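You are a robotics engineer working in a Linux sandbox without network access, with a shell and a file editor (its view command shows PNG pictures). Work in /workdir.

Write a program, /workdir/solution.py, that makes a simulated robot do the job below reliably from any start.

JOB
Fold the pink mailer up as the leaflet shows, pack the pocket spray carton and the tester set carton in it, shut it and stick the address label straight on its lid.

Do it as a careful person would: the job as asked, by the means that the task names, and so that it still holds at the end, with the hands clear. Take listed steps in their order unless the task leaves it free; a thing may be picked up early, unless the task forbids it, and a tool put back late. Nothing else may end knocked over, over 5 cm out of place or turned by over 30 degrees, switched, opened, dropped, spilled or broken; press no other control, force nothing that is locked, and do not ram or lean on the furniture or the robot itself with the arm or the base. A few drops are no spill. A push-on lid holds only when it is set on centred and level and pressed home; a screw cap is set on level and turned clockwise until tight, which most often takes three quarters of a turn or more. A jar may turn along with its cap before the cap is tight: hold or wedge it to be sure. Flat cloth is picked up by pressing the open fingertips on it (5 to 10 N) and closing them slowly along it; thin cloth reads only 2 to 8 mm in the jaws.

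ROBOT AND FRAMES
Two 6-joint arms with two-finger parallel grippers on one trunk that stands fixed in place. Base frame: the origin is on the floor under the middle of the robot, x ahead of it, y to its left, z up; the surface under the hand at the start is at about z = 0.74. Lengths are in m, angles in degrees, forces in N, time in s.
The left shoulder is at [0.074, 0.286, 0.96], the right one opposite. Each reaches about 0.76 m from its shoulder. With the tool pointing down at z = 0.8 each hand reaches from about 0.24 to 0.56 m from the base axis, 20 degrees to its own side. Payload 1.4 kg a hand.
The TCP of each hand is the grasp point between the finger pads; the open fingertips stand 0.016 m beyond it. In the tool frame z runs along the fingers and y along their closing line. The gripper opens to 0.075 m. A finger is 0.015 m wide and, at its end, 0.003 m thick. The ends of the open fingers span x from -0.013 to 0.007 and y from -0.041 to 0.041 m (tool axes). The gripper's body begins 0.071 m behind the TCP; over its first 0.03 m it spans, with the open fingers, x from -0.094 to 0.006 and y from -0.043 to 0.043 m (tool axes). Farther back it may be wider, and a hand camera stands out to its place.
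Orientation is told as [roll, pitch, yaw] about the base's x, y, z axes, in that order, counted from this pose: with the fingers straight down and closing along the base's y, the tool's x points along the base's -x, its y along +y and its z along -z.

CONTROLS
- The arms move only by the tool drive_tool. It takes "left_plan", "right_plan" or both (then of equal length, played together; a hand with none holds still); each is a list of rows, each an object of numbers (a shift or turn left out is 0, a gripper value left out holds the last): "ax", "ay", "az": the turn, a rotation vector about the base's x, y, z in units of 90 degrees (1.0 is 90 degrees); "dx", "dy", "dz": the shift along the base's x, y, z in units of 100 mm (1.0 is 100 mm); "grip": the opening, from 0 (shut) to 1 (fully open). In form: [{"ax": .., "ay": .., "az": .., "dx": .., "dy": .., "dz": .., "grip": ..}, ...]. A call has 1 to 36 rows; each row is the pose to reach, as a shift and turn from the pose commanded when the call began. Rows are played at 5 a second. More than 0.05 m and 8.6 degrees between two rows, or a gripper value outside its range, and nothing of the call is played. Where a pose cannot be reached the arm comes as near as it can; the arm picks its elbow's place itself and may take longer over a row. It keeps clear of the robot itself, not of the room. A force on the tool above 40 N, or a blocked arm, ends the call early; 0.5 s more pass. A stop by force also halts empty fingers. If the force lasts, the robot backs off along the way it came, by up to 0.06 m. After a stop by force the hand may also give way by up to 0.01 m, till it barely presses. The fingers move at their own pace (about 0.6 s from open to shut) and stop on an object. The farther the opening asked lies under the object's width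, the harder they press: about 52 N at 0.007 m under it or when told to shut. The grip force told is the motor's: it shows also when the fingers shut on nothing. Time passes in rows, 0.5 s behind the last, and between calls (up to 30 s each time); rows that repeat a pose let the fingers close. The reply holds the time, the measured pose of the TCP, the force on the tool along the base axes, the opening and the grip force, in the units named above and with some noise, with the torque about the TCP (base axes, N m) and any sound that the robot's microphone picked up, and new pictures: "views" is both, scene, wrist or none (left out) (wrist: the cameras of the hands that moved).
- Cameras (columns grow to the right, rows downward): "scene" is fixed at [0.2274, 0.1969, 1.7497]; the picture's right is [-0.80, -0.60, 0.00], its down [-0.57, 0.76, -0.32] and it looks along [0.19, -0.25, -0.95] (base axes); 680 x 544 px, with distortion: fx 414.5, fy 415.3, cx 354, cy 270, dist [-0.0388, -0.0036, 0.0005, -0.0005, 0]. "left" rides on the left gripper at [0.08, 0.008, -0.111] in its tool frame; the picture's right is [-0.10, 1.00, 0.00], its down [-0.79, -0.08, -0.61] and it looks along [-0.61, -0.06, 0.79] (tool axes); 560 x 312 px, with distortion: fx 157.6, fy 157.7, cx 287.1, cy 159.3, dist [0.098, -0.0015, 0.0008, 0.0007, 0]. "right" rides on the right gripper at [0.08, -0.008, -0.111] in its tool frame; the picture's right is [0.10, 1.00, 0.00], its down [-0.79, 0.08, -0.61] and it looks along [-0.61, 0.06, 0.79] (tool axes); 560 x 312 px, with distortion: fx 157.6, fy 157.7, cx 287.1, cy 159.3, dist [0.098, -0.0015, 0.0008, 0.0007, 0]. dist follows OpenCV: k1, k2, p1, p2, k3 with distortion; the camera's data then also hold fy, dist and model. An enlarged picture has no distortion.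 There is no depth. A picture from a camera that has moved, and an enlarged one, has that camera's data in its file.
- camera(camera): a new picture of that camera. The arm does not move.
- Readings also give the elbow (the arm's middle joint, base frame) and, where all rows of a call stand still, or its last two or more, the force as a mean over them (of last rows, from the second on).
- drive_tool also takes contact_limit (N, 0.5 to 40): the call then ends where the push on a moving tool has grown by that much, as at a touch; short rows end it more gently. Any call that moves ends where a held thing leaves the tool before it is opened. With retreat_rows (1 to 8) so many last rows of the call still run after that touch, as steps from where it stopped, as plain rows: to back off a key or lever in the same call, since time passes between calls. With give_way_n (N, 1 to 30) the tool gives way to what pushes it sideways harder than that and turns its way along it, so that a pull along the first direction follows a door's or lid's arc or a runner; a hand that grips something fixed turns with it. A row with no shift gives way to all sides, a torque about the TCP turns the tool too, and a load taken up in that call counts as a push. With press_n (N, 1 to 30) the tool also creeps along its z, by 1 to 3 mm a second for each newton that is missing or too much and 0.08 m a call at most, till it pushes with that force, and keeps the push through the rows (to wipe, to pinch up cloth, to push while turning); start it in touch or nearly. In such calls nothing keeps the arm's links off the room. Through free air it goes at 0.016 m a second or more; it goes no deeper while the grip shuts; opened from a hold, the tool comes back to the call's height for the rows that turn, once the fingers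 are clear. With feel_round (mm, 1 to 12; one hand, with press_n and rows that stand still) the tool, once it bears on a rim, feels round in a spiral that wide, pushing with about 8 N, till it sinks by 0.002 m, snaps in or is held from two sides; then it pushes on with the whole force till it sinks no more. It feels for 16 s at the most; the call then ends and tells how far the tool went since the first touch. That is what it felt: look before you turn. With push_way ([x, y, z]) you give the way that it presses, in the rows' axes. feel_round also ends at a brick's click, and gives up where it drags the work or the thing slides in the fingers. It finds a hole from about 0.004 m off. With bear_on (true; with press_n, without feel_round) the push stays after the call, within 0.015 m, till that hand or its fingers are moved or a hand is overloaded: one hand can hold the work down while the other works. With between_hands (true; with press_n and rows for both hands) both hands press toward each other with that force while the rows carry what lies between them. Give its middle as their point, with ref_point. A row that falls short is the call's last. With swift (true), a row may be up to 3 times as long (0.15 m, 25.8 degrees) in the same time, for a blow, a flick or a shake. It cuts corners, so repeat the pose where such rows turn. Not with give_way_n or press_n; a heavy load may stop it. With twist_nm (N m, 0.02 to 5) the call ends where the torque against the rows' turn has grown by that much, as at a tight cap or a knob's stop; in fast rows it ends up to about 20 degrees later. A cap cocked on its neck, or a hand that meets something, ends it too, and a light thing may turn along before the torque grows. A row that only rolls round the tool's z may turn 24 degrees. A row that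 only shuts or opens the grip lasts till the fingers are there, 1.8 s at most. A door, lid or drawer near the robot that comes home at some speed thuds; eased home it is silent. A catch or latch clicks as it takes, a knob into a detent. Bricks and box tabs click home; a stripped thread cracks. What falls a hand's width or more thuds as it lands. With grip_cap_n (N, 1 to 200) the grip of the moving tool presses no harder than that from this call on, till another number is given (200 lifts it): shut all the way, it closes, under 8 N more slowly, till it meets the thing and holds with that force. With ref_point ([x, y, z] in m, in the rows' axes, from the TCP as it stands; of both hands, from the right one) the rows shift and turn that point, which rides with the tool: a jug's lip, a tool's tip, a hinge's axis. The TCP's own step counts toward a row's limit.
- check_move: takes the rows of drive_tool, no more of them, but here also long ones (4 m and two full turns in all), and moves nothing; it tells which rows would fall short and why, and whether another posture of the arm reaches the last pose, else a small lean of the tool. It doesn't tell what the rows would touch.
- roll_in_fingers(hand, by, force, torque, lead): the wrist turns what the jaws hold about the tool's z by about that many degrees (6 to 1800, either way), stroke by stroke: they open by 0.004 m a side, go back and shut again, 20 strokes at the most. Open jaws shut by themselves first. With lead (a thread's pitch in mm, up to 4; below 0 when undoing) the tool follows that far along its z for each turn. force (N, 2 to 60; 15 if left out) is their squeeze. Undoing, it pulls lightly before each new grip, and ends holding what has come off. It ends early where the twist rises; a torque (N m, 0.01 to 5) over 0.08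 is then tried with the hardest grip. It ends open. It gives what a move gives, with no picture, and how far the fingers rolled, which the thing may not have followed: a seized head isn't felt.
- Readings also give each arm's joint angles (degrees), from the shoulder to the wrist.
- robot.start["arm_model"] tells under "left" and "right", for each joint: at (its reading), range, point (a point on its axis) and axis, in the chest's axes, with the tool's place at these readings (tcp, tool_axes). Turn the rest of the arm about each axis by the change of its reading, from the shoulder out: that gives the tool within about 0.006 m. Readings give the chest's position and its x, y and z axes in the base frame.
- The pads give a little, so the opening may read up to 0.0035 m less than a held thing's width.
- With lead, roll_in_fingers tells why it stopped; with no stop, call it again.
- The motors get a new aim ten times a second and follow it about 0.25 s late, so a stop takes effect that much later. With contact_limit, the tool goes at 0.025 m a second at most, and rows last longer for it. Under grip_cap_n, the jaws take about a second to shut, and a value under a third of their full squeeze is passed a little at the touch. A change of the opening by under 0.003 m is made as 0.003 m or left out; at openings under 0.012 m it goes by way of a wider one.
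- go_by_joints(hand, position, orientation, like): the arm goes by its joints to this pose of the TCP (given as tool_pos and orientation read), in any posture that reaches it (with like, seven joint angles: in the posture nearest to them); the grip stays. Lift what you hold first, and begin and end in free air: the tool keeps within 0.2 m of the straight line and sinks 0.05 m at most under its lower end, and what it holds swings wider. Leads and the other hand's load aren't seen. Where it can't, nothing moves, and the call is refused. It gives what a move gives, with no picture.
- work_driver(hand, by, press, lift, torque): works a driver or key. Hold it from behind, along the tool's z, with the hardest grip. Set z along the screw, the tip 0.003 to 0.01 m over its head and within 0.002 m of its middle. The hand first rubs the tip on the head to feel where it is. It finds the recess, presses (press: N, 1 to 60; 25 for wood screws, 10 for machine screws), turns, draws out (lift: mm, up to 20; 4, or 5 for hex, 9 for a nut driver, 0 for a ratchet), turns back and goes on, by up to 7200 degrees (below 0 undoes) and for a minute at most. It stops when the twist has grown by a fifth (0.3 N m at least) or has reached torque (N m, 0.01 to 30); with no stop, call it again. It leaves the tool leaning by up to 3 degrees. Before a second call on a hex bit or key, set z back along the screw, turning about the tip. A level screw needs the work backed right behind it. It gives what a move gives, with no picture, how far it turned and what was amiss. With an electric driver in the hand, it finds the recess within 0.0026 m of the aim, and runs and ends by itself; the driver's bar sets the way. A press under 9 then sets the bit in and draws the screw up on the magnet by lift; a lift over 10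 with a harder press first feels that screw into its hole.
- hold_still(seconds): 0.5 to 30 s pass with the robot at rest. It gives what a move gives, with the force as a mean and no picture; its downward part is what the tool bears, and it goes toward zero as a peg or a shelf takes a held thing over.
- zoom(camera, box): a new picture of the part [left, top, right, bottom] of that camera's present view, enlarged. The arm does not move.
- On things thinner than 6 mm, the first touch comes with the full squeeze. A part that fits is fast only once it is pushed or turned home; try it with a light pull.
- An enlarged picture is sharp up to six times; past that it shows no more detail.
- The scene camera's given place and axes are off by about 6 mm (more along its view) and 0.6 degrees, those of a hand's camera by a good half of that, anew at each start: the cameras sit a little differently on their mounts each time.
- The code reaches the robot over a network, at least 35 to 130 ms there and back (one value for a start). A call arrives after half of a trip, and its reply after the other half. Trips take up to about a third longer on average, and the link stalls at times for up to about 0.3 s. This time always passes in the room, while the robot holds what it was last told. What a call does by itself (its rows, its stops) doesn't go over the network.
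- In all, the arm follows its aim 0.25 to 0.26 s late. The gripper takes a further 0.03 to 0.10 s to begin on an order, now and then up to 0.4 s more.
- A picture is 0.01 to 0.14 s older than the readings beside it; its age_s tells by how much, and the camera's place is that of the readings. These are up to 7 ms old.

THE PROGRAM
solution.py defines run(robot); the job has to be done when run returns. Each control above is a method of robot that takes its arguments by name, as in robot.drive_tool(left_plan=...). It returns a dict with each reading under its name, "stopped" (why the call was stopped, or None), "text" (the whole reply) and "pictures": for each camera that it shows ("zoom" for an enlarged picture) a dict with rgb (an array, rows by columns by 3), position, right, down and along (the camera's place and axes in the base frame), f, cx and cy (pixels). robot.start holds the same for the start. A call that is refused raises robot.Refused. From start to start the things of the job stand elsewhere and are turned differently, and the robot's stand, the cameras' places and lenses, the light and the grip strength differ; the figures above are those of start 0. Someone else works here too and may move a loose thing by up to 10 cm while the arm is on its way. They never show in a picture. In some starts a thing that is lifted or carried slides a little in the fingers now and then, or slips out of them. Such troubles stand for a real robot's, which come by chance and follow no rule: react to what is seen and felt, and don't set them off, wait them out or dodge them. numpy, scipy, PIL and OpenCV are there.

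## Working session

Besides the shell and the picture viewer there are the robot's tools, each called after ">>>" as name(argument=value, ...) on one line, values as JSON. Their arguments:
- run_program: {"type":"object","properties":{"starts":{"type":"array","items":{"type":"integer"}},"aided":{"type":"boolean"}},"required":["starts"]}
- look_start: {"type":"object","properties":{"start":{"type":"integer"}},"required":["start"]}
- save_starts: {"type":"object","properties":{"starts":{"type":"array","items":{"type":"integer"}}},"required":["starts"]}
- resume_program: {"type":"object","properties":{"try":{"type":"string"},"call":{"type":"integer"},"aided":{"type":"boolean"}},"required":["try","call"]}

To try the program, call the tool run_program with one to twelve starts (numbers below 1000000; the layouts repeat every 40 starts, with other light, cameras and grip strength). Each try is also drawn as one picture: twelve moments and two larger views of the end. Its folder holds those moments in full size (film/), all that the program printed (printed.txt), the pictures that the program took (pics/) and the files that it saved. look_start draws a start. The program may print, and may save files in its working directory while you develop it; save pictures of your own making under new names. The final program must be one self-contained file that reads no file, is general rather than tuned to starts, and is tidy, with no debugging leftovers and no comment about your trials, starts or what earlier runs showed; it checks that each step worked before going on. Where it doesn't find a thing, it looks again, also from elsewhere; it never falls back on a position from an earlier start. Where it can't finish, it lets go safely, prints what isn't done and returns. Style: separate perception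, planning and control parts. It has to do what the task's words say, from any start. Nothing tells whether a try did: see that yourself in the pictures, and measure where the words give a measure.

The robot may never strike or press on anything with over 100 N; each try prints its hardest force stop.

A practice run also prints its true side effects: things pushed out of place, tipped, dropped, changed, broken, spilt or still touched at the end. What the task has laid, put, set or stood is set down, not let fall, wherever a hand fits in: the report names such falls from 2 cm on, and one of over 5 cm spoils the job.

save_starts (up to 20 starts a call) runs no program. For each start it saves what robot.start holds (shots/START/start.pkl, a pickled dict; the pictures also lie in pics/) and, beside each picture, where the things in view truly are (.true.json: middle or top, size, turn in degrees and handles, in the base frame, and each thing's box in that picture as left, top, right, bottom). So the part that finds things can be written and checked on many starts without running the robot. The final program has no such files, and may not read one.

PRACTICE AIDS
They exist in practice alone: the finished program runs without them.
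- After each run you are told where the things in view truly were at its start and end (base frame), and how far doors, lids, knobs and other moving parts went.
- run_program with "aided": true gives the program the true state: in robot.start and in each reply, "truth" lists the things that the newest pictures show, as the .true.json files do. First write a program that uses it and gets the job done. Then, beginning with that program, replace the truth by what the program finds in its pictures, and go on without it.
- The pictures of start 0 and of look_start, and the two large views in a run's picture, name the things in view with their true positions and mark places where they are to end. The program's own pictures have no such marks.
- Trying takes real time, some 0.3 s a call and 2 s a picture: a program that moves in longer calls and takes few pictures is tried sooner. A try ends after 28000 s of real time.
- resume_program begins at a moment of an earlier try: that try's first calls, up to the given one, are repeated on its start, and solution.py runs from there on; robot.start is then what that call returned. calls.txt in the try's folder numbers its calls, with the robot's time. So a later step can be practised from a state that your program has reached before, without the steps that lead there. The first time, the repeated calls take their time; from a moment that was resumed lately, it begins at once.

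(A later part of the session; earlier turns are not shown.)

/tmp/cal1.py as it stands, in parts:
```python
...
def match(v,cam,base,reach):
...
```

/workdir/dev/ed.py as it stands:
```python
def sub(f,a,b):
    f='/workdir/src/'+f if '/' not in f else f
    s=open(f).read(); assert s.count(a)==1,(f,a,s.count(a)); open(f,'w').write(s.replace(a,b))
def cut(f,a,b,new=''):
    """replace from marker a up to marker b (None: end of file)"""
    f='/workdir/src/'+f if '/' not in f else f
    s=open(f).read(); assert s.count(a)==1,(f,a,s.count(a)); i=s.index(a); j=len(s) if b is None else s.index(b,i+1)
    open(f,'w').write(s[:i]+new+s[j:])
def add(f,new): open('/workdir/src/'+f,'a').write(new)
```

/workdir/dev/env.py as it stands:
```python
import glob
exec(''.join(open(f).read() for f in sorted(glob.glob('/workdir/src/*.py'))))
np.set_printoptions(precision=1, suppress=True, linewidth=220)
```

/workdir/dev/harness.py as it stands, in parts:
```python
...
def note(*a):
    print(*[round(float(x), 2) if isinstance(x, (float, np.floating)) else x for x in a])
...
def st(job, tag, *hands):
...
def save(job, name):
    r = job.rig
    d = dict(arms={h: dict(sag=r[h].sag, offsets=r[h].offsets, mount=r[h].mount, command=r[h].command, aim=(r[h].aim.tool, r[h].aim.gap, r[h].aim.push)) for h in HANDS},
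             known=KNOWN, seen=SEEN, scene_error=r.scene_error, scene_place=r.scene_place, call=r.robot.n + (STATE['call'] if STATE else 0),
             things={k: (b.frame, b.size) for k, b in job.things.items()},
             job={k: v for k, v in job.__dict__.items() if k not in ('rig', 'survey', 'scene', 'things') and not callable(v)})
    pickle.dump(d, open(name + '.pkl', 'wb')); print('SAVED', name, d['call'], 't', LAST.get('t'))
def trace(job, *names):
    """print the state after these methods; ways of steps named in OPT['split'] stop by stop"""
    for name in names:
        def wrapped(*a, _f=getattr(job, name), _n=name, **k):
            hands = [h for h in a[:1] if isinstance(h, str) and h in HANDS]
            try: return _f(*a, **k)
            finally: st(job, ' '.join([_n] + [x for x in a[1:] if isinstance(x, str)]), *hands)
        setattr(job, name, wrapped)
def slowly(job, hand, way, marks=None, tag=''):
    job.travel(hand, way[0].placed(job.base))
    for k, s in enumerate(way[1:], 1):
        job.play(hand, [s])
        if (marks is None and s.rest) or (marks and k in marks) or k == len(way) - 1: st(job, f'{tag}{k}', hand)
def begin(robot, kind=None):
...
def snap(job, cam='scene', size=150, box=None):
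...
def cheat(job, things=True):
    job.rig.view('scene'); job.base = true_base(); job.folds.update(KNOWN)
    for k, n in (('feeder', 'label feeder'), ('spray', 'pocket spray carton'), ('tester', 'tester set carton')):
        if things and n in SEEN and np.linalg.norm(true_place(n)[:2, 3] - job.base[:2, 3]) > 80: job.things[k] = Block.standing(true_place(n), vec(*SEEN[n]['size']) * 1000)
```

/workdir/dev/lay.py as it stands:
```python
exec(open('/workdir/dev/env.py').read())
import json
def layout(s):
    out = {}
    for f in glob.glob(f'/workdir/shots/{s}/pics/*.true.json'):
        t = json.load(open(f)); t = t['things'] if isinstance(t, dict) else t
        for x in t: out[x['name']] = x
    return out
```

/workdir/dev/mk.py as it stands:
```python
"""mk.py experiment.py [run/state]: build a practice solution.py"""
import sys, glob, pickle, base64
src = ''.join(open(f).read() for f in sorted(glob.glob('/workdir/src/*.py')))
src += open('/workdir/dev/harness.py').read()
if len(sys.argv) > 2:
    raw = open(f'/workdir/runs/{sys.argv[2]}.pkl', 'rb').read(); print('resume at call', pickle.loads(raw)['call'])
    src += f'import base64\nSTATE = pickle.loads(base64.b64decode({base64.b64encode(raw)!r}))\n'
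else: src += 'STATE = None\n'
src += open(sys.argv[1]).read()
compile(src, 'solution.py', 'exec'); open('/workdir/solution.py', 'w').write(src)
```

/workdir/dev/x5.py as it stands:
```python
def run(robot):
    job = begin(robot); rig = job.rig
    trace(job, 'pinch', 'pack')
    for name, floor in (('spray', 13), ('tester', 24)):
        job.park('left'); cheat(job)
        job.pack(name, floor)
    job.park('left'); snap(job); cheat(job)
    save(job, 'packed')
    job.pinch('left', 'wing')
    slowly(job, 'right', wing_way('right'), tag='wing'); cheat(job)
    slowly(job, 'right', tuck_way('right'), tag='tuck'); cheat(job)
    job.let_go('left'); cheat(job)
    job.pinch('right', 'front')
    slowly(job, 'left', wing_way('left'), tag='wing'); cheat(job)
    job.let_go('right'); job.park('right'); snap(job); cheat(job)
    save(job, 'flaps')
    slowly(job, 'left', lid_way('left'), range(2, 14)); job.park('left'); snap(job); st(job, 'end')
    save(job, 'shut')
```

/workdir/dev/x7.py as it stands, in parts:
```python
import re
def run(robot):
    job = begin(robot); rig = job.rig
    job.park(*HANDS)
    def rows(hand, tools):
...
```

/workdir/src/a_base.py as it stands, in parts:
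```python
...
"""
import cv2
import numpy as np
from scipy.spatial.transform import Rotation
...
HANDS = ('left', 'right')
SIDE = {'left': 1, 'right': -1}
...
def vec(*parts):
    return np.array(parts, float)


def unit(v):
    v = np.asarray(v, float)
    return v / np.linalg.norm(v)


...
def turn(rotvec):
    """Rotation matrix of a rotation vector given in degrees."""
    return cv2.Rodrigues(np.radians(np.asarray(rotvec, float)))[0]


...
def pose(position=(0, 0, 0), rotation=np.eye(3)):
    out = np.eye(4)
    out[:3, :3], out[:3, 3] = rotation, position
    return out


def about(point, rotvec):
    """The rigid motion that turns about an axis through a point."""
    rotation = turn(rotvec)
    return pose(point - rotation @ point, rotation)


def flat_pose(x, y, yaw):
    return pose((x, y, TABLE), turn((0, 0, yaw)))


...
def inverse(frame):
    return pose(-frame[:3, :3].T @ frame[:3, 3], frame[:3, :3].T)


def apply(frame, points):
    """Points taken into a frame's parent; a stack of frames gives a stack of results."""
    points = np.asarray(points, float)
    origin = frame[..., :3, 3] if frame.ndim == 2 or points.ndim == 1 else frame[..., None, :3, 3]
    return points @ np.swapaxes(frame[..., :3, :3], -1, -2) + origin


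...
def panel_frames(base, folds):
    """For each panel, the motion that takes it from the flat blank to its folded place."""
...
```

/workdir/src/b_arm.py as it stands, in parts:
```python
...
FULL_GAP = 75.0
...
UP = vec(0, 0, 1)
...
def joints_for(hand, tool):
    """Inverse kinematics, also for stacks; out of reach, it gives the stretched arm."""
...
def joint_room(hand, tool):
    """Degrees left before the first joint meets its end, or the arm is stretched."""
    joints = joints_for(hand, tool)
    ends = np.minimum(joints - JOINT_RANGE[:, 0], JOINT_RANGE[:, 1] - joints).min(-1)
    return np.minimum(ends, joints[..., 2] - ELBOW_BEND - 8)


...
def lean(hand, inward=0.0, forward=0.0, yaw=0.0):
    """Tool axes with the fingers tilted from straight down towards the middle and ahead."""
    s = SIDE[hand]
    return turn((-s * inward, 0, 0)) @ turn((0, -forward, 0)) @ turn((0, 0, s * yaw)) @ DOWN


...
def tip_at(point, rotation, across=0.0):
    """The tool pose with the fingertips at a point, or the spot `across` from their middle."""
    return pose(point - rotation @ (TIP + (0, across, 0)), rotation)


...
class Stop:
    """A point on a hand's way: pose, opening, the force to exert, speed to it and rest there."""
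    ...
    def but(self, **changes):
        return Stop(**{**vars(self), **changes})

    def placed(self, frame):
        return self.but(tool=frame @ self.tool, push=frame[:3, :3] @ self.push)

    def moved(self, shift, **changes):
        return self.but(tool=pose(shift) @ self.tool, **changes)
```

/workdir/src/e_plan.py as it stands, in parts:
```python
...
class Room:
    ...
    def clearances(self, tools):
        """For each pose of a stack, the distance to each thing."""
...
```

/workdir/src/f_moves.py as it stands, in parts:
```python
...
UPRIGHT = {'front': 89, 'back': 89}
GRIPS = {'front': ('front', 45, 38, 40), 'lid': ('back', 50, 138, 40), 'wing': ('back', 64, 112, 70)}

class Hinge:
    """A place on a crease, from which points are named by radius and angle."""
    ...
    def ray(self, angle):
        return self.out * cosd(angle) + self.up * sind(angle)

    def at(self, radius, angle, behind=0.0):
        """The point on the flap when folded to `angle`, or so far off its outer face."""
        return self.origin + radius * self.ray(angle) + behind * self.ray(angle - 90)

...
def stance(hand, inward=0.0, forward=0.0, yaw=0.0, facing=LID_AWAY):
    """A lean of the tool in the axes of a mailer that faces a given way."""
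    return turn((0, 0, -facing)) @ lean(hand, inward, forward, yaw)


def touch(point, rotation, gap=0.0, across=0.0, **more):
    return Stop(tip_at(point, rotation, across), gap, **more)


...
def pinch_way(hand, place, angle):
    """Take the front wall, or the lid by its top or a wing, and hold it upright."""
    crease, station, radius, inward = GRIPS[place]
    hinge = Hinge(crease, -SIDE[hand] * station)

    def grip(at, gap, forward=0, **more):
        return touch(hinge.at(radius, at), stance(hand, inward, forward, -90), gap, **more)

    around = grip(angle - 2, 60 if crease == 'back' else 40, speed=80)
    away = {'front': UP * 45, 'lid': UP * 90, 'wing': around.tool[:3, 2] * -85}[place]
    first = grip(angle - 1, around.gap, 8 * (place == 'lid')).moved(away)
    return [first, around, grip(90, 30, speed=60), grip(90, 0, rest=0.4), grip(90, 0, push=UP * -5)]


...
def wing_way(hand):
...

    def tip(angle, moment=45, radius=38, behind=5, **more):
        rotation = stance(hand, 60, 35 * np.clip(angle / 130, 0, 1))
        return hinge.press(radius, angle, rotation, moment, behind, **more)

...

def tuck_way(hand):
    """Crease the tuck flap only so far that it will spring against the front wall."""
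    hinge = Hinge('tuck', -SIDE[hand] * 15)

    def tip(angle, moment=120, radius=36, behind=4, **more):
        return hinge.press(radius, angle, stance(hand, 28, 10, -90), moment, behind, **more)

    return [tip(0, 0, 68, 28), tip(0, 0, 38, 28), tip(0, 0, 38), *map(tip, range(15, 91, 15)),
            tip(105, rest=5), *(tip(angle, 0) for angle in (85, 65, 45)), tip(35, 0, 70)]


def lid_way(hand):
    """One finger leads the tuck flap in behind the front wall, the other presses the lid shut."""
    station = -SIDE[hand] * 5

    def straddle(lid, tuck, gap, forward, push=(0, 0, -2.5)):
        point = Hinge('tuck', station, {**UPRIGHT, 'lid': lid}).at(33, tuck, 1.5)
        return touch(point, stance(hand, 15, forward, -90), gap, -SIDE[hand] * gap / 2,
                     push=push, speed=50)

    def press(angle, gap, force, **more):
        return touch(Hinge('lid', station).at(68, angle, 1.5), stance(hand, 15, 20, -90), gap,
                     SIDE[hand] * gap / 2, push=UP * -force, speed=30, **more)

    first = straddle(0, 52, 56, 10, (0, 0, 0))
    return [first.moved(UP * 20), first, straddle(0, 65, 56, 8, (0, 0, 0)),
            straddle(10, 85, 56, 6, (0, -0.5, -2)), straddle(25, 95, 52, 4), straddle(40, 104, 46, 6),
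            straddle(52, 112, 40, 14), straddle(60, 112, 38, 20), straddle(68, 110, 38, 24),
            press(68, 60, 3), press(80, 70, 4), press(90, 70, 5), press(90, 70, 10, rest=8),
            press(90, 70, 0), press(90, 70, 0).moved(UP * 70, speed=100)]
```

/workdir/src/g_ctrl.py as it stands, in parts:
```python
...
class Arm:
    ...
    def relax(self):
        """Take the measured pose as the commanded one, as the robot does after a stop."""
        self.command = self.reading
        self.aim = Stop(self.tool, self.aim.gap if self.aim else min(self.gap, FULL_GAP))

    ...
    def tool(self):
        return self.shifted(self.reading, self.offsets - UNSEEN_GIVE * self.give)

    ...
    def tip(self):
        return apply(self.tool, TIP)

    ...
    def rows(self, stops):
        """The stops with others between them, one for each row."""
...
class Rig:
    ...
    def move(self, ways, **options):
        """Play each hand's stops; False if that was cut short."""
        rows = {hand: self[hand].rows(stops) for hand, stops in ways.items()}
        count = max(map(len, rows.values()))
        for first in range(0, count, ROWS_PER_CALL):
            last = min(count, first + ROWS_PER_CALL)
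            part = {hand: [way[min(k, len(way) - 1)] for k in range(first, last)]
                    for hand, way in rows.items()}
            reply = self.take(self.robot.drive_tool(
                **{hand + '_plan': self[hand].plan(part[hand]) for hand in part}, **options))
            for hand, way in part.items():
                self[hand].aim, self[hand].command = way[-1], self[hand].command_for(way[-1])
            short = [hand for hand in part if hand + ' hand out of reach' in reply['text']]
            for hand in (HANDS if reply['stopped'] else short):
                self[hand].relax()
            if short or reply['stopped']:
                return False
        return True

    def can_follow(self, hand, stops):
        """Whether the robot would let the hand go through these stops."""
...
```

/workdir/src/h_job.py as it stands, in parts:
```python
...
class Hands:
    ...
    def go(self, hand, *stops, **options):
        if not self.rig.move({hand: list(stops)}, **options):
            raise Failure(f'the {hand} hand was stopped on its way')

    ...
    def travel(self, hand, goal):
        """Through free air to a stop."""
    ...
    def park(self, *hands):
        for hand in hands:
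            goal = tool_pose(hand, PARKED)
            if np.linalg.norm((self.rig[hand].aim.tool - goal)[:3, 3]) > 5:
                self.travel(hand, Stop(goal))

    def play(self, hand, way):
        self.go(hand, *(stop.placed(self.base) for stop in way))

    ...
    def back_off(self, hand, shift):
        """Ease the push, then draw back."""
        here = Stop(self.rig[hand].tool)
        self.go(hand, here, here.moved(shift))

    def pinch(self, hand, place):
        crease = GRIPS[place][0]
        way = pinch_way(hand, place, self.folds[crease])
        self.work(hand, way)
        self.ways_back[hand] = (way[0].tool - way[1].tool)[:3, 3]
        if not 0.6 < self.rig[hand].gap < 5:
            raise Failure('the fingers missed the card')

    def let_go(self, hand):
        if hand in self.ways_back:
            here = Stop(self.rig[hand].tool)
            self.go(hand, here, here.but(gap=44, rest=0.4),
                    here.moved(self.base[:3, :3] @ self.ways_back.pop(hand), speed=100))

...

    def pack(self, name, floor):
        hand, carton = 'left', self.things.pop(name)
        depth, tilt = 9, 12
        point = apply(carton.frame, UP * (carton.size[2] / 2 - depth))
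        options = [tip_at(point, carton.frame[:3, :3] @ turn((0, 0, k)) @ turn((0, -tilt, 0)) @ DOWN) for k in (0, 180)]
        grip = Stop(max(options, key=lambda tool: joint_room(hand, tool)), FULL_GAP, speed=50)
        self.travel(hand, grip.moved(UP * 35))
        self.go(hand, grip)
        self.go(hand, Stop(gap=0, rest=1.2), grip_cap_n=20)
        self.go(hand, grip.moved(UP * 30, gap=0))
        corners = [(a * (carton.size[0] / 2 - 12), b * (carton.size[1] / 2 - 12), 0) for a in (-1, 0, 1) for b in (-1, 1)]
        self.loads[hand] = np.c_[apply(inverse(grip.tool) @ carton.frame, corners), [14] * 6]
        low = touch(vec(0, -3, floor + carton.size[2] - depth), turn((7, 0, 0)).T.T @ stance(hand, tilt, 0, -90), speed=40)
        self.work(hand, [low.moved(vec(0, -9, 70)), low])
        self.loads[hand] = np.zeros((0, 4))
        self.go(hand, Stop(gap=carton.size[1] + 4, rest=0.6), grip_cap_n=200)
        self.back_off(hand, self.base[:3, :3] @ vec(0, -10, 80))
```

View /workdir/start0/pics/000_scene.png

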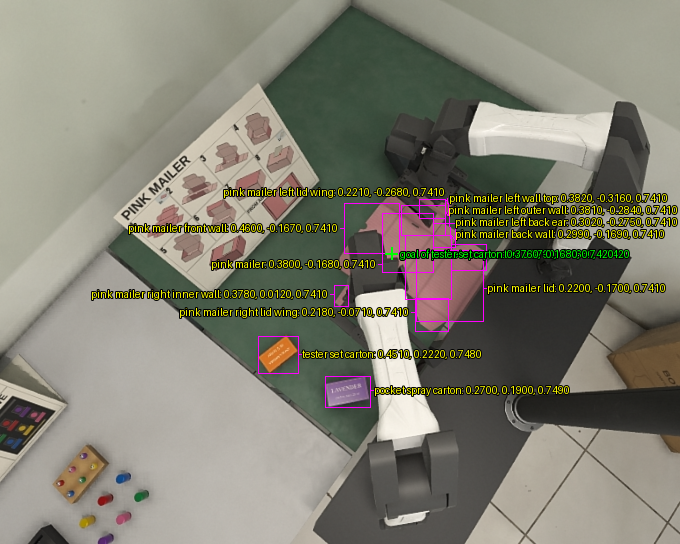

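```bash
cd /workdir && python3 - <<'E'
exec(open('dev/lay.py').read())
for s in range(20):
    L=layout(s); o=f'{s:2d} '
    for n in ('pink mailer','pocket spray carton','tester set carton','label feeder'):
        if n in L: t=L[n]; o+=f" | {t['centre'][0]*1000:4.0f} {t['centre'][1]*1000:4.0f} {t['yaw']:5.0f}"
        else: o+=' | -'
    print(o)
print(list(L))
for n in L:
    if 'label' in n: print(L[n])
E
cat runs/052_start11/printed.txt | tail -20
```

```text
 0  |  380 -168    91 |  270  190  -132 |  451  222    76 | -
 1  |  490  -77   -66 |  435  255   137 |  613  194   -76 |  526 -381   -56
 2  |  455  -29  -131 |  349  158    20 |  463  245   -15 |  424 -303  -103
 3  |  496 -137    -1 |  385  206    97 |  631  233  -146 |  468 -414  -121
 4  |  289    6   -83 |  242  289  -132 |  520  275     1 | -
 5  |  341  105   132 |  327  306    28 |  528  297  -125 | -
 6  |  340    3   -76 |  274  252    51 |  448  224     4 | -
 7  |  374   27  -110 |  369  295   -34 |  517  297  -145 | -
 8  |  373  -42  -104 |  312  270    -3 |  465  223   -25 | -
 9  |  474  -18    76 |  376  257    57 |  226  242    61 |  317 -251   -78
10  |  519   53   161 |  397  320  -111 |  558  330   -47 |  476 -325   -90
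11  |  407  -54     8 |  256  326    38 |  409  368  -105 |  376 -275   -90
12  |  447   26   -68 |  400  293     7 |  500  311  -100 | -
13  |  424  -44    36 |  455  360    97 |  633  167    99 | -
14  |  334   58  -158 |  261  303  -180 |  401  308   153 | -
15  |  356   13  -105 |  317  301    79 |  447  301    22 | -
16  |  407  -42  -108 |  441  219    39 |  560  308   -55 | -
17  |  330   -9  -153 |  281  172    77 |  472  195   159 | -
18  |  431   48  -116 |  380  272  -138 |  620  220   113 |  341 -239   -87
19  |  458   41  -121 |  377  347   168 |  584  355   -75 |  423 -253   -87
['pink mailer', 'pocket spray carton', 'pink mailer inside', 'tester set carton', 'address label', 'pink mailer right front ear', 'pink mailer right inner wall', 'pink mailer right wall top', 'pink mailer right outer wall', 'pink mailer front wall', 'pink mailer right back ear', 'label feeder', 'pink mailer left front ear', 'pink mailer back wall', 'pink mailer right lid wing', 'pink mailer left outer wall']
{'name': 'address label', 'centre': [0.38, -0.255, 0.815], 'size': [0.06, 0.08, 0.0], 'yaw': -87.0, 'tilt': 0, 'foot_top_z': [0.815, 0.816], 'box': [86, 139, 113, 151]}
{'name': 'label feeder', 'centre': [0.423, -0.253, 0.777], 'size': [0.12, 0.118, 0.075], 'yaw': -87.0, 'tilt': 0, 'foot_top_z': [0.74, 0.815], 'box': [89, 135, 183, 187]}
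!! ["left hand short: row 4 (row 4: the arm would meet the robot's body; short by 0.007 m and 0.0 degrees)"]
pack: box[0 0 0]y0 
Traceback (most recent call last):
  File "solution.py", line 1353, in run
    job.pack(name, floor)
    ~~~~~~~~^^^^^^^^^^^^^
  File "solution.py", line 1305, in wrapped
    try: return _f(*a, **k)
                ~~^^^^^^^^^
  File "solution.py", line 1238, in pack
    self.go(hand, grip)
    ~~~~~~~^^^^^^^^^^^^
  File "solution.py", line 1142, in go
    raise Failure(f'the {hand} hand was stopped on its way')
<run_path>.Failure: the left hand was stopped on its way
```

```bash
cd /workdir && python3 - <<'E'
exec(open('dev/ed.py').read())
add('f_moves.py', '''

# ============================================================== planning: the cartons

GRIP_DEPTH = 9.0


def carton_balls(tool, carton):
    """Balls in tool axes that fill a held carton."""
    spots = [carton.size * (a, b, 0) / 2 - vec(a, b, 0) * 12 for a in (-1, 0, 1) for b in (-1, 1)]
    return np.c_[apply(inverse(tool) @ carton.frame, spots), [14] * len(spots)]


def plan_packing(room, carton, goal):
    """How much room the best way leaves, and its tool poses at the carton and at its goal."""
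    options = []
    for spin in (0, 180):
        for tilt in (-12, 0, 12, 24, 36):
            held = tip_at(UP * (carton.size[2] / 2 - GRIP_DEPTH), turn((0, 0, spin)) @ lean('left', 0, tilt))
            for flip in (0, 180):
                tools = np.array([carton.frame @ held, goal @ pose(rotation=turn((0, 0, flip))) @ held])
                above = pose(UP * 50) @ tools
                ease = min(joint_room(room.hand, np.vstack([tools, above])).min() - 4,
                           room.clearances(tools[:1]).min() - 5)
                options.append((min(ease, 12) - abs(tilt - 6) / 12, *tools))
    return max(options, key=lambda option: option[0])
''')
cut('h_job.py','    def pack(self', None, '''    def pack(self, name, floor):
        hand, carton = 'left', self.things.pop(name)
        goal = self.base @ pose((0, -3, floor + carton.size[2] / 2), turn((7, 0, 0)))
        room = self.room(hand, FULL_GAP); room.blocks = room.blocks[1:]
        ease, grip, low = plan_packing(room, carton, goal)
        note(ease, joints_for(hand, grip), joints_for(hand, low))
        grip, low = Stop(grip, FULL_GAP, speed=50), Stop(low, 0, speed=40)
        self.travel(hand, grip.moved(UP * 35))
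        self.go(hand, grip)
        self.go(hand, Stop(gap=0, rest=1.2), grip_cap_n=20)
        self.go(hand, grip.moved(UP * 30, gap=0))
        self.loads[hand] = carton_balls(grip.tool, carton)
        self.travel(hand, low.moved(self.base[:3, :3] @ vec(0, -9, 70)))
        self.go(hand, low)
        self.loads[hand] = np.zeros((0, 4))
        self.go(hand, Stop(gap=carton.size[1] + 4, rest=0.6), grip_cap_n=200)
        self.back_off(hand, self.base[:3, :3] @ vec(0, -10, 80))
''')
E
python3 dev/mk.py dev/x5.py 051_start11/tray
```

```text
resume at call 238
```

>>> resume_program(try="051_start11", call=238, aided=true)

```text
start 11: the program crashed; ended at 769 s after 128 calls; force stops 0; side effects: order box lid is still touched; order box flap is still touched; picture: runs/053_start11/film.png
truly, at the start (base frame, m): pink mailer middle [0.407, -0.054, 0.741], turned 8.0 degrees; pocket spray carton middle [0.256, 0.326, 0.749], turned 38.0 degrees; pink mailer inside top [0.406, -0.05, 0.742], turned 8.0 degrees; tester set carton middle [0.409, 0.368, 0.748], turned -105.0 degrees; address label middle [0.333, -0.275, 0.815], turned -90.0 degrees; pink mailer left front ear middle [0.313, -0.148, 0.741], turned to -0.0 degrees (shut 90.0, open 0.0); pink mailer left outer wall middle [0.292, -0.071, 0.741], turned to -0.0 degrees (shut 90.0, open 0.0); pink mailer left wall top middle [0.26, -0.076, 0.741], turned to -0.0 degrees (shut 90.0, open 0.0); label feeder middle [0.376, -0.275, 0.777], turned -90.0 degrees; pink mailer left inner wall middle [0.229, -0.08, 0.741], turned to -0.0 degrees (shut 90.0, open 0.0); pink mailer front wall middle [0.419, -0.133, 0.741], turned to -0.0 degrees (shut 90.0, open 0.0); pink mailer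 left back ear middle [0.29, 0.009, 0.741], turned to 0.0 degrees (shut 90.0, open 0.0); pink mailer left lid wing middle [0.286, 0.09, 0.741], turned to 0.0 degrees (shut 90.0, open 0.0); pink mailer tuck flap middle [0.373, 0.179, 0.741], turned to -0.0 degrees (shut 90.0, open 0.0); pink mailer lid middle [0.384, 0.104, 0.741], turned to -0.0 degrees (shut 90.0, open 0.0); pink mailer back wall middle [0.395, 0.026, 0.741], turned to -0.0 degrees (shut 90.0, open 0.0)
truly, at the end (base frame, m): pink mailer middle [0.405, 0.043, 0.741], turned -90.0 degrees; pocket spray carton middle [0.401, 0.045, 0.751], turned -90.0 degrees; pink mailer inside top [0.409, 0.043, 0.742], turned -90.0 degrees; tester set carton middle [0.4, 0.043, 0.769], turned 90.0 degrees; address label middle [0.333, -0.275, 0.815], turned -90.0 degrees; pink mailer tuck flap middle [0.36, 0.044, 0.812], turned to 107.2 degrees (shut 90.0, open 0.0); pink mailer lid middle [0.409, 0.043, 0.819], turned to 66.2 degrees (shut 90.0, open 0.0); pink mailer front wall middle [0.354, 0.044, 0.77], turned to 90.6 degrees (shut 90.0, open 0.0); pink mailer left wall top middle [0.405, 0.128, 0.799], turned to 95.4 degrees (shut 90.0, open 0.0); pink mailer left lid wing middle [0.41, 0.142, 0.822], turned to -7.2 degrees (shut 90.0, open 0.0); pink mailer right lid wing middle [0.4, -0.031, 0.799], turned to 97.7 degrees (shut 90.0, open 0.0); pink mailer left inner wall middle [0.405, 0.124, 0.771], turned to 83.9 degrees (shut 90.0, open 0.0); pink mailer left outer wall middle [0.405, 0.131, 0.771], turned to 89.6 degrees (shut 90.0, open 0.0); pink mailer back wall middle [0.456, 0.043, 0.771], turned to 91.3 degrees (shut 90.0, open 0.0); pink mailer right wall top middle [0.404, -0.041, 0.8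], turned to 90.6 degrees (shut 90.0, open 0.0); pink mailer right inner wall middle [0.405, -0.038, 0.771], turned to 88.7 degrees (shut 90.0, open 0.0)
truly, parts that move: pink mailer left front ear turns from 90 (shut) to 0 (open) degrees: -0 at the start, -0 to -0 on the way, -0 at the end; pink mailer left outer wall turns from 90 (shut) to 0 (open) degrees: -0 at the start, -0 to 89.6 on the way, 89.6 at the end; pink mailer left wall top turns from 90 (shut) to 0 (open) degrees: -0 at the start, -0 to 95.4 on the way, 95.4 at the end; pink mailer left inner wall turns from 90 (shut) to 0 (open) degrees: -0 at the start, -0 to 95.7 on the way, 83.9 at the end; pink mailer front wall turns from 90 (shut) to 0 (open) degrees: -0 at the start, -0 to 91.3 on the way, 90.6 at the end; pink mailer left back ear turns from 90 (shut) to 0 (open) degrees: 0 at the start, 0 to 0 on the way, 0 at the end; pink mailer left lid wing turns from 90 (shut) to 0 (open) degrees: 0 at the start, -7.2 to 31.1 on the way, -7.2 at the end; pink mailer tuck flap turns from 90 (shut) to 0 (open) degrees: -0 at the start, -0 to 111.3 on the way, 107.2 at the end
11.5 [-10.8  16.9 142.3  20.8  90.   25.9] [ 44.5  47.2  85.8  41.9  85.2 -47. ]
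pack: box[0 -3 0]y-1 
11.5 [-15.3  38.9 104.7  36.4  90.   58.5] [ 44.8  45.5  86.4  43.   85.3 -47.7]
pack: box[0 0 0]y0 
SAVED packed 270 t 629.7
pinch wing: l[-64 53 111] lag[0 -1 2] F[-1 -3 -4] g2 box[0 2 0]y0 
wing13: r[43 38 121] lag[-1 -1 -2] F[-1 1 0] g0 box[0 2 0]y0 w+=164
wing18: r[128 6 119] lag[2 1 1] F[2 0 1] g0 box[0 2 0]y0 w+=98
tuck9: r[11 49 174] lag[4 -31 -20] F[0 -3 -5] g0 box[-1 -2 0]y-1 T=34 w-=2
tuck13: r[18 23 216] lag[-3 -5 3] F[1 -2 0] g0 box[0 -3 0]y-2 T=16
pinch front: r[44 -50 41] lag[1 -1 -2] F[-1 0 -6] g2 box[0 0 0]y0 
wing13: l[-58 58 132] lag[15 -22 -12] F[5 1 -2] g0 box[4 1 0]y-1 B=91 L=12 w-=31
wing18: l[-131 5 119] lag[0 2 1] F[1 2 0] g0 box[1 -3 0]y1 w-=14
SAVED flaps 352 t 751.2
2: l[-10 51 182] lag[4 2 -4] F[0 0 -2] g57 box[0 1 10]y0t11 B=90 L=8 T=74
3: l[-11 17 149] lag[6 15 11] F[0 1 1] g57 box[0 3 0]y-1 L=10 T=95
4: l[-11 3 131] lag[6 5 6] F[1 0 -1] g51 box[0 4 0]y-1 L=19 T=102
5: l[-9 -8 112] lag[4 -1 1] F[1 0 -2] g46 box[0 3 0]y-1 B=91 i-=93 L=35 t-=86 T=108 w-=12
6: l[-9 -18 96] lag[3 1 0] F[1 1 -3] g40 box[0 3 0]y-1 i-=87 L=52 t-=92 T=111 w-=3
!!STOP stopped in row 2 (left hand): the held thing left the tool; the commanded pose is now the measured one
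Traceback (most recent call last):
  File "solution.py", line 1390, in run
    slowly(job, 'left', lid_way('left'), range(2, 14)); job.park('left'); snap(job); st(job, 'end')
    ~~~~~~^^^^^^^^^^^^^^^^^^^^^^^^^^^^^^^^^^^^^^^^^^^^
  File "solution.py", line 1337, in slowly
    job.play(hand, [s])
    ~~~~~~~~^^^^^^^^^^^
  File "solution.py", line 1198, in play
    self.go(hand, *(stop.placed(self.base) for stop in way))
    ~~~~~~~^^^^^^^^^^^^^^^^^^^^^^^^^^^^^^^^^^^^^^^^^^^^^^^^^
  File "solution.py", line 1168, in go
    raise Failure(f'the {hand} hand was stopped on its way')
<run_path>.Failure: the left hand was stopped on its way
```

View /workdir/runs/053_start11/film.png

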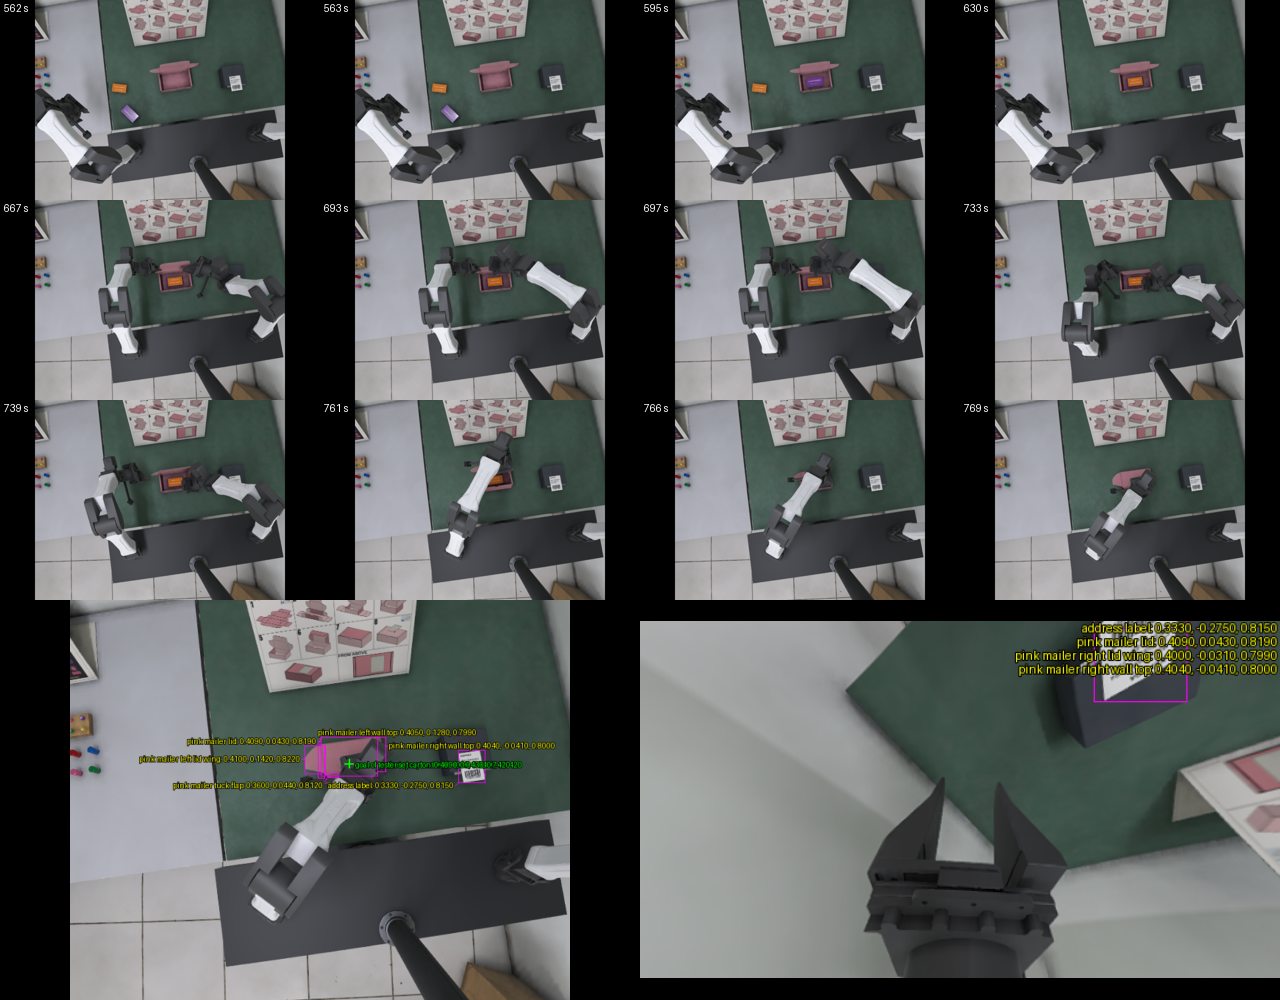

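```bash
cd /workdir && python3 - <<'E'
exec(open('dev/ed.py').read())
sub('f_moves.py',"'wing': ('back', 64, 112, 70)}","'tuck': ('back', 38, 168, 30)}")
sub('f_moves.py',"away = {'front': UP * 45, 'lid': UP * 90, 'wing': around.tool[:3, 2] * -85}[place]","away = UP * {'front': 45, 'lid': 90, 'tuck': 60}[place]")
sub('f_moves.py',"8 * (place == 'lid')","8 * (place != 'front')")
cut('f_moves.py','def tuck_way','def lid_way','''def tuck_way(hand):
    """Turn the pinched tuck flap about its crease, then let go of it."""
    held, hinge = pinch_way(hand, 'tuck', 90)[-2], Hinge('tuck', 0, {'back': 90})

    def turned(angle, **more):
        return held.placed(about(hinge.origin, (angle, 0, 0))).but(
            **{'push': UP * -2, 'rest': 0, **more})

    free = turned(50, gap=36, push=(0, 0, 0), rest=0.6)
    return [*map(turned, range(0, 81, 10)), turned(88, rest=6), turned(70), turned(50), free,
            free.moved(free.tool[:3, 2] * -70)]


''')
sub('f_moves.py',"def tip(angle, moment=45, radius=38, behind=5, **more):\n        rotation = stance(hand, 60","def tip(angle, moment=70, radius=38, behind=5, **more):\n        rotation = stance(hand, 60")
cut('g_ctrl.py',"            short = [hand for hand in part","        return True\n\n    def can_follow",'''            aims = {hand: [arm.aim] for hand, arm in self.arms.items()}
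            short = [hand for hand in part if hand + ' hand out of reach' in reply['text']]
            for hand in (HANDS if reply['stopped'] else short):
                self[hand].relax()
            slipped = re.match(r'stopped in row (\\d+).*held thing left', reply['stopped'] or '')
            if slipped:
                rest = {hand: way[min(first + int(slipped[1]), len(way)) - 1:]
                        for hand, way in rows.items()}
                return self.move({**aims, **rest}, **options)
            if short or reply['stopped']:
                return False
''')
sub('a_base.py','import cv2\n','import re\n\nimport cv2\n')
E
cat > dev/x5.py <<'E'
def run(robot):
    job = begin(robot); rig = job.rig
    trace(job, 'pinch', 'pack'); cheat(job)
    job.pinch('right', 'tuck')
    slowly(job, 'left', wing_way('left'), (5,8,11,13), tag='wing'); cheat(job)
    job.let_go('right'); job.park('right'); cheat(job)
    job.pinch('left', 'tuck')
    slowly(job, 'right', wing_way('right'), (5,8,11,13), tag='wing'); cheat(job)
    job.park('right')
    for k, s in enumerate(tuck_way('left')):
        job.play('left', [s])
        if k in (4, 9, 12, 13): st(job, f'tuck{k}', 'left')
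    job.ways_back.clear(); job.park('left'); snap(job); cheat(job)
    save(job, 'flaps')
    slowly(job, 'left', lid_way('left'), range(2, 14)); job.park('left'); snap(job); st(job, 'end')
    save(job, 'shut')
E
python3 - <<'E'
exec(open('/workdir/dev/env.py').read())
for x in (370,400,430):
  for y in (-60,-20,20,60):
    base=flat_pose(x,y,-90); o=[]
    for h in HANDS:
        for w in (pinch_way(h,'tuck',90),wing_way(h),tuck_way(h),lid_way(h)):
            o.append(round(joint_room(h,np.array([s.placed(base).tool for s in w])).min()))
    print(x,y,o)
E
python3 dev/mk.py dev/x5.py 053_start11/packed
```

```text
370 -60 [32, 29, -3, 14, 32, 19, -24, 28]
370 -20 [33, 28, -9, 21, 33, 25, -16, 25]
370 20 [33, 25, -16, 25, 33, 28, -9, 21]
370 60 [32, 19, -24, 28, 32, 29, -3, 14]
400 -60 [27, 29, 0, -8, 29, 13, -18, 24]
400 -20 [29, 28, -6, 15, 29, 24, -12, 21]
400 20 [29, 24, -12, 21, 29, 28, -6, 15]
400 60 [29, 13, -18, 24, 27, 29, 0, -8]
430 -60 [16, 28, 4, -8, 23, 3, -12, 20]
430 -20 [22, 28, -2, -8, 24, 16, -7, 15]
430 20 [24, 16, -7, 15, 22, 28, -2, -8]
430 60 [23, 3, -12, 20, 16, 28, 4, -8]
resume at call 270
```

```bash
cd /workdir && python3 - <<'E'
exec(open('/workdir/dev/env.py').read())
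for inward in (0,15,30,45):
  GRIPS['tuck']=('back',38,168,inward)
  for y in (-60,0,60):
    base=flat_pose(400,y,-90)
    T=np.array([s.placed(base).tool for s in tuck_way('left')[:10]])
    print(inward,y,joint_room('left',T).round(),joints_for('left',T[-1]))
E
```

```text
0 -60 [-10.  -8.  21.  37.  52.  48.  40.  33.  28.  18.] [ 61.5  49.6 115.  -70.4  28.6 -86.3]
0 0 [-11.  15.  31.  46.  59.  51.  44.  37.  31.   8.] [ 57.   44.8 129.  -80.1  33.1 -86.9]
0 60 [ 6. 23. 38. 53. 62. 53. 45. 38. 21. -2.] [ 51.1  41.7 141.1 -89.6  39.  -87.5]
15 -60 [-8. 26. 42. 57. 66. 62. 55. 49. 26.  8.] [ 58.6  45.6 127.2 -80.1  46.4 -87.6]
15 0 [15. 32. 47. 62. 62. 52. 44. 38. 18. -1.] [ 53.1  42.1 139.7 -89.4  51.9 -88. ]
15 60 [ 19.  35.  50.  57.  52.  42.  33.  27.   9. -11.] [ 45.6  40.5 150.5 -98.8  59.4 -88.3]
30 -60 [28. 44. 59. 64. 61. 53. 45. 36. 16.  0.] [ 53.3  43.2 136.3 -87.6  66.7 -88.3]
30 0 [30. 46. 60. 58. 52. 42. 35. 29.  8. -9.] [ 46.2  41.1 147.3 -96.6  73.8 -88.5]
30 60 [ 29.  45.  53.  52.  44.  34.  26.  20.   1. -18.] [  36.7   40.9  156.4 -105.6   83.3  -88.8]
45 -60 [48. 56. 61. 61. 52. 45. 39. 26.  9. -4.] [ 45.5  42.4 141.4 -92.4  89.5 -88.6]
45 0 [ 45.  52.  56.  54.  45.  36.  30.  22.   2. -12.] [  36.8   41.2  150.8 -100.5   98.2  -88.8]
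45 60 [ 39.  48.  49.  48.  39.  31.  23.  18.  -3. -20.] [  25.4   41.5  157.8 -107.7  109.6  -89.1]
```

```bash
cd /workdir && python3 - <<'E'
exec(open('dev/ed.py').read())
cut('f_moves.py','def tuck_way','def lid_way','''def tuck_way(hand):
    """Turn the pinched tuck flap about its crease, then let go of it."""
    held = pinch_way(hand, 'tuck', 90)[-2]

    def flap(angle):
        lid = -max(0, angle - 50) / 2
        return panel_frames(np.eye(4), {'back': 90, 'lid': lid, 'tuck': angle})['tuck']

    def turned(angle, **more):
        return held.placed(flap(angle) @ inverse(flap(0))).but(**{'push': UP * -2, 'rest': 0, **more})

    free = turned(50, gap=36, push=(0, 0, 0), rest=0.6)
    return [*map(turned, range(0, 81, 10)), turned(88, rest=6), turned(70), turned(50), free,
            free.moved(free.tool[:3, 2] * -60)]


''')
exec(open('/workdir/dev/env.py').read())
for y in (-60,0,60):
    base=flat_pose(400,y,-90)
    T=np.array([s.placed(base).tool for s in tuck_way('left')])
    print(y,joint_room('left',T).round())
E
python3 dev/mk.py dev/x5.py 053_start11/packed
```

```text
-60 [28. 44. 59. 64. 61. 53. 50. 48. 46. 39. 48. 53. 53. 45.]
0 [30. 46. 60. 58. 52. 42. 40. 38. 36. 33. 38. 42. 42. 35.]
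60 [29. 45. 53. 52. 44. 34. 31. 29. 27. 27. 29. 34. 34. 29.]
resume at call 270
```

>>> resume_program(try="053_start11", call=270, aided=true)

```text
start 11: the program ran to its end; ended at 803 s after 126 calls; force stops 0; side effects: none; picture: runs/054_start11/film.png
truly, at the start (base frame, m): pink mailer middle [0.407, -0.054, 0.741], turned 8.0 degrees; pocket spray carton middle [0.256, 0.326, 0.749], turned 38.0 degrees; pink mailer inside top [0.406, -0.05, 0.742], turned 8.0 degrees; tester set carton middle [0.409, 0.368, 0.748], turned -105.0 degrees; address label middle [0.333, -0.275, 0.815], turned -90.0 degrees; pink mailer left front ear middle [0.313, -0.148, 0.741], turned to -0.0 degrees (shut 90.0, open 0.0); pink mailer left outer wall middle [0.292, -0.071, 0.741], turned to -0.0 degrees (shut 90.0, open 0.0); pink mailer left wall top middle [0.26, -0.076, 0.741], turned to -0.0 degrees (shut 90.0, open 0.0); label feeder middle [0.376, -0.275, 0.777], turned -90.0 degrees; pink mailer left inner wall middle [0.229, -0.08, 0.741], turned to -0.0 degrees (shut 90.0, open 0.0); pink mailer front wall middle [0.419, -0.133, 0.741], turned to -0.0 degrees (shut 90.0, open 0.0); pink mailer left back ear middle [0.29, 0.009, 0.741], turned to 0.0 degrees (shut 90.0, open 0.0); pink mailer left lid wing middle [0.286, 0.09, 0.741], turned to 0.0 degrees (shut 90.0, open 0.0); pink mailer tuck flap middle [0.373, 0.179, 0.741], turned to -0.0 degrees (shut 90.0, open 0.0); pink mailer lid middle [0.384, 0.104, 0.741], turned to -0.0 degrees (shut 90.0, open 0.0); pink mailer back wall middle [0.395, 0.026, 0.741], turned to -0.0 degrees (shut 90.0, open 0.0)
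truly, at the end (base frame, m): pink mailer middle [0.417, 0.045, 0.741], turned -92.0 degrees; pocket spray carton middle [0.413, 0.046, 0.751], turned -92.0 degrees; pink mailer inside top [0.421, 0.045, 0.742], turned -92.0 degrees; tester set carton middle [0.411, 0.045, 0.769], turned 88.0 degrees; address label middle [0.333, -0.275, 0.815], turned -90.0 degrees; label feeder middle [0.376, -0.275, 0.777], turned -90.0 degrees; pink mailer left wall top middle [0.42, 0.13, 0.8], turned to 83.6 degrees (shut 90.0, open 0.0); pink mailer left lid wing middle [0.416, 0.118, 0.811], turned to 102.4 degrees (shut 90.0, open 0.0); pink mailer left outer wall middle [0.42, 0.132, 0.771], turned to 89.6 degrees (shut 90.0, open 0.0); pink mailer left inner wall middle [0.42, 0.126, 0.772], turned to 95.7 degrees (shut 90.0, open 0.0)
truly, parts that move: pink mailer left front ear turns from 90 (shut) to 0 (open) degrees: -0 at the start, -0 to -0 on the way, -0 at the end; pink mailer left outer wall turns from 90 (shut) to 0 (open) degrees: -0 at the start, -0 to 89.6 on the way, 89.6 at the end; pink mailer left wall top turns from 90 (shut) to 0 (open) degrees: -0 at the start, -0 to 83.7 on the way, 83.6 at the end; pink mailer left inner wall turns from 90 (shut) to 0 (open) degrees: -0 at the start, -0 to 95.7 on the way, 95.7 at the end; pink mailer front wall turns from 90 (shut) to 0 (open) degrees: -0 at the start, -0 to 91.1 on the way, 90.8 at the end; pink mailer left back ear turns from 90 (shut) to 0 (open) degrees: 0 at the start, 0 to 0 on the way, 0 at the end; pink mailer left lid wing turns from 90 (shut) to 0 (open) degrees: 0 at the start, 0 to 172 on the way, 102.4 at the end; pink mailer tuck flap turns from 90 (shut) to 0 (open) degrees: -0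 at the start, -2.2 to 75.2 on the way, 40 at the end
pinch tuck: r[37 53 166] lag[1 -1 3] F[1 0 -4] g2 box[1 0 0]y0 T=-2
wing5: l[-106 28 118] lag[-1 2 2] F[1 0 0] g0 box[1 -2 0]y1 w-=38
wing8: l[-82 12 118] lag[-1 3 1] F[3 2 0] g0 box[1 -2 0]y1 w-=85
wing11: l[-56 23 120] lag[2 0 0] F[3 3 -1] g0 box[1 -2 0]y1 w-=136
wing13: l[-44 36 119] lag[1 1 0] F[2 3 0] g0 box[1 -2 0]y0 w-=172
wing18: l[-129 6 117] lag[-1 1 3] F[0 2 0] g0 box[1 -2 0]y0 w-=103
pinch tuck: l[-41 51 165] lag[3 0 4] F[0 0 -4] g2 box[0 0 0]y0 
wing5: r[106 30 121] lag[1 0 -1] F[-1 -2 0] g0 box[0 -1 0]y0 w+=41
wing8: r[81 15 120] lag[2 0 0] F[-1 -1 0] g0 box[0 -1 0]y0 w+=89
wing11: r[53 25 124] lag[0 -2 -4] F[-2 1 -1] g0 box[0 0 0]y0 w+=140
wing13: r[42 39 126] lag[1 -3 -6] F[-1 2 -1] g0 box[0 0 0]y0 T=0 w+=172
wing18: r[129 7 120] lag[1 1 0] F[0 0 0] g0 box[0 0 0]y0 w+=102
tuck4: l[-41 40 162] lag[3 5 4] F[2 3 -3] g2 box[0 2 0]y0 L=6 T=32
tuck9: l[-42 71 161] lag[4 3 -4] F[4 8 -6] g2 box[1 5 8]y-1t9 L=3 T=75
tuck12: l[-41 43 163] lag[3 0 3] F[1 1 0] g36 box[1 5 0]y0 T=42
tuck13: l[-70 5 194] lag[2 -1 4] F[0 -3 3] g36 box[1 5 0]y0 
SAVED flaps 362 t 759.0
2: l[-6 57 182] lag[0 -4 -4] F[0 0 -1] g56 box[0 0 0]y0 L=5 T=45
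3: l[-6 28 161] lag[0 3 -1] F[0 -1 -3] g56 box[0 0 0]y0 B=91 L=19 T=61
4: l[-8 -4 133] lag[2 12 4] F[0 1 -2] g53 box[0 0 0]y-1 L=40 T=63
5: l[-10 -20 104] lag[4 11 10] F[0 1 0] g45 box[-2 10 0]y-1 L=60 T=53
6: l[-11 -26 87] lag[5 9 8] F[0 0 0] g40 box[-2 12 0]y-2 L=71 T=50
7: l[-14 -31 74] lag[7 9 10] F[0 -1 1] g37 box[-2 14 0]y-2 L=78
8: l[-14 -34 63] lag[7 9 10] F[1 0 0] g37 box[-2 15 0]y-2 L=83 T=48
9: l[-12 -44 67] lag[9 6 10] F[1 0 0] g61 box[-2 14 0]y-2 L=78 T=42
10: l[-11 -52 55] lag[10 5 7] F[1 0 -1] g70 box[-2 12 0]y-1 L=86
11: l[-12 -50 53] lag[10 1 -3] F[3 2 -8] g70 box[-2 12 0]y-1 T=32
12: l[-12 -49 53] lag[10 1 -3] F[2 2 -13] g70 box[-2 13 0]y-1 F=91 L=88 T=30
13: l[-7 -46 54] lag[5 -3 -4] F[2 1 -2] g70 box[0 14 0]y-1 L=85 T=34
14: l[-8 -49 116] lag[6 0 5] F[1 -1 2] g70 box[0 14 0]y-1 L=54 T=40
end: box[0 14 0]y-1 
SAVED shut 396 t 802.6
```

```bash
cd /workdir && python3 - <<'E'
exec(open('dev/ed.py').read())
cut('f_moves.py','def lid_way','\n\n# ====','''def lid_way(hand, folds):
    """One finger leads the tuck flap in behind the front wall, the other presses the lid shut."""
    station, first, slack = -SIDE[hand] * 5, folds.get('lid', 0), folds['tuck']
    root = Hinge('lid', station).origin

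    def straddle(lid, tuck, gap, forward, force=0.0, behind=2.5):
        hinge = Hinge('tuck', station, {**UPRIGHT, 'lid': lid})
        point = hinge.at(42, tuck, behind)
        way = unit(unit(root - point) + hinge.ray(tuck + 90))
        return touch(point, stance(hand, 15, forward, -90), gap, -SIDE[hand] * gap / 2,
                     push=way * force, speed=40)

    def press(angle, gap, force, **more):
        return touch(Hinge('lid', station).at(68, angle, 1.5), stance(hand, 15, 20, -90), gap,
                     SIDE[hand] * gap / 2, push=UP * -force, speed=30, **more)

    start = straddle(first, slack, 70, 10, behind=22)
    return [start.moved(UP * 15), start, straddle(first, slack, 70, 10),
            straddle(first + 4, slack + 15, 70, 10, 1.5), straddle(first + 6, 78, 70, 8, 3.5),
            straddle(first + 6, 92, 70, 6, 3.7), straddle(first + 8, 105, 66, 6, 3.7),
            straddle(25, 108, 60, 6, 3), straddle(40, 110, 54, 8, 2.5),
            straddle(52, 112, 46, 14, 2.5), straddle(60, 112, 42, 20, 2.5), straddle(66, 110, 40, 24, 2.5),
            press(68, 60, 3), press(80, 70, 4), press(90, 70, 5), press(90, 70, 10, rest=8),
            press(90, 70, 0), press(90, 70, 0).moved(UP * 70, speed=100)]
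''')
E
cat > dev/x5.py <<'E'
def run(robot):
    job = begin(robot); rig = job.rig; cheat(job)
    slowly(job, 'left', lid_way('left', job.folds), range(2, 18)); job.park('left'); snap(job); st(job, 'end')
    save(job, 'shut')
E
python3 dev/mk.py dev/x5.py 054_start11/flaps
```

```text
resume at call 362
```

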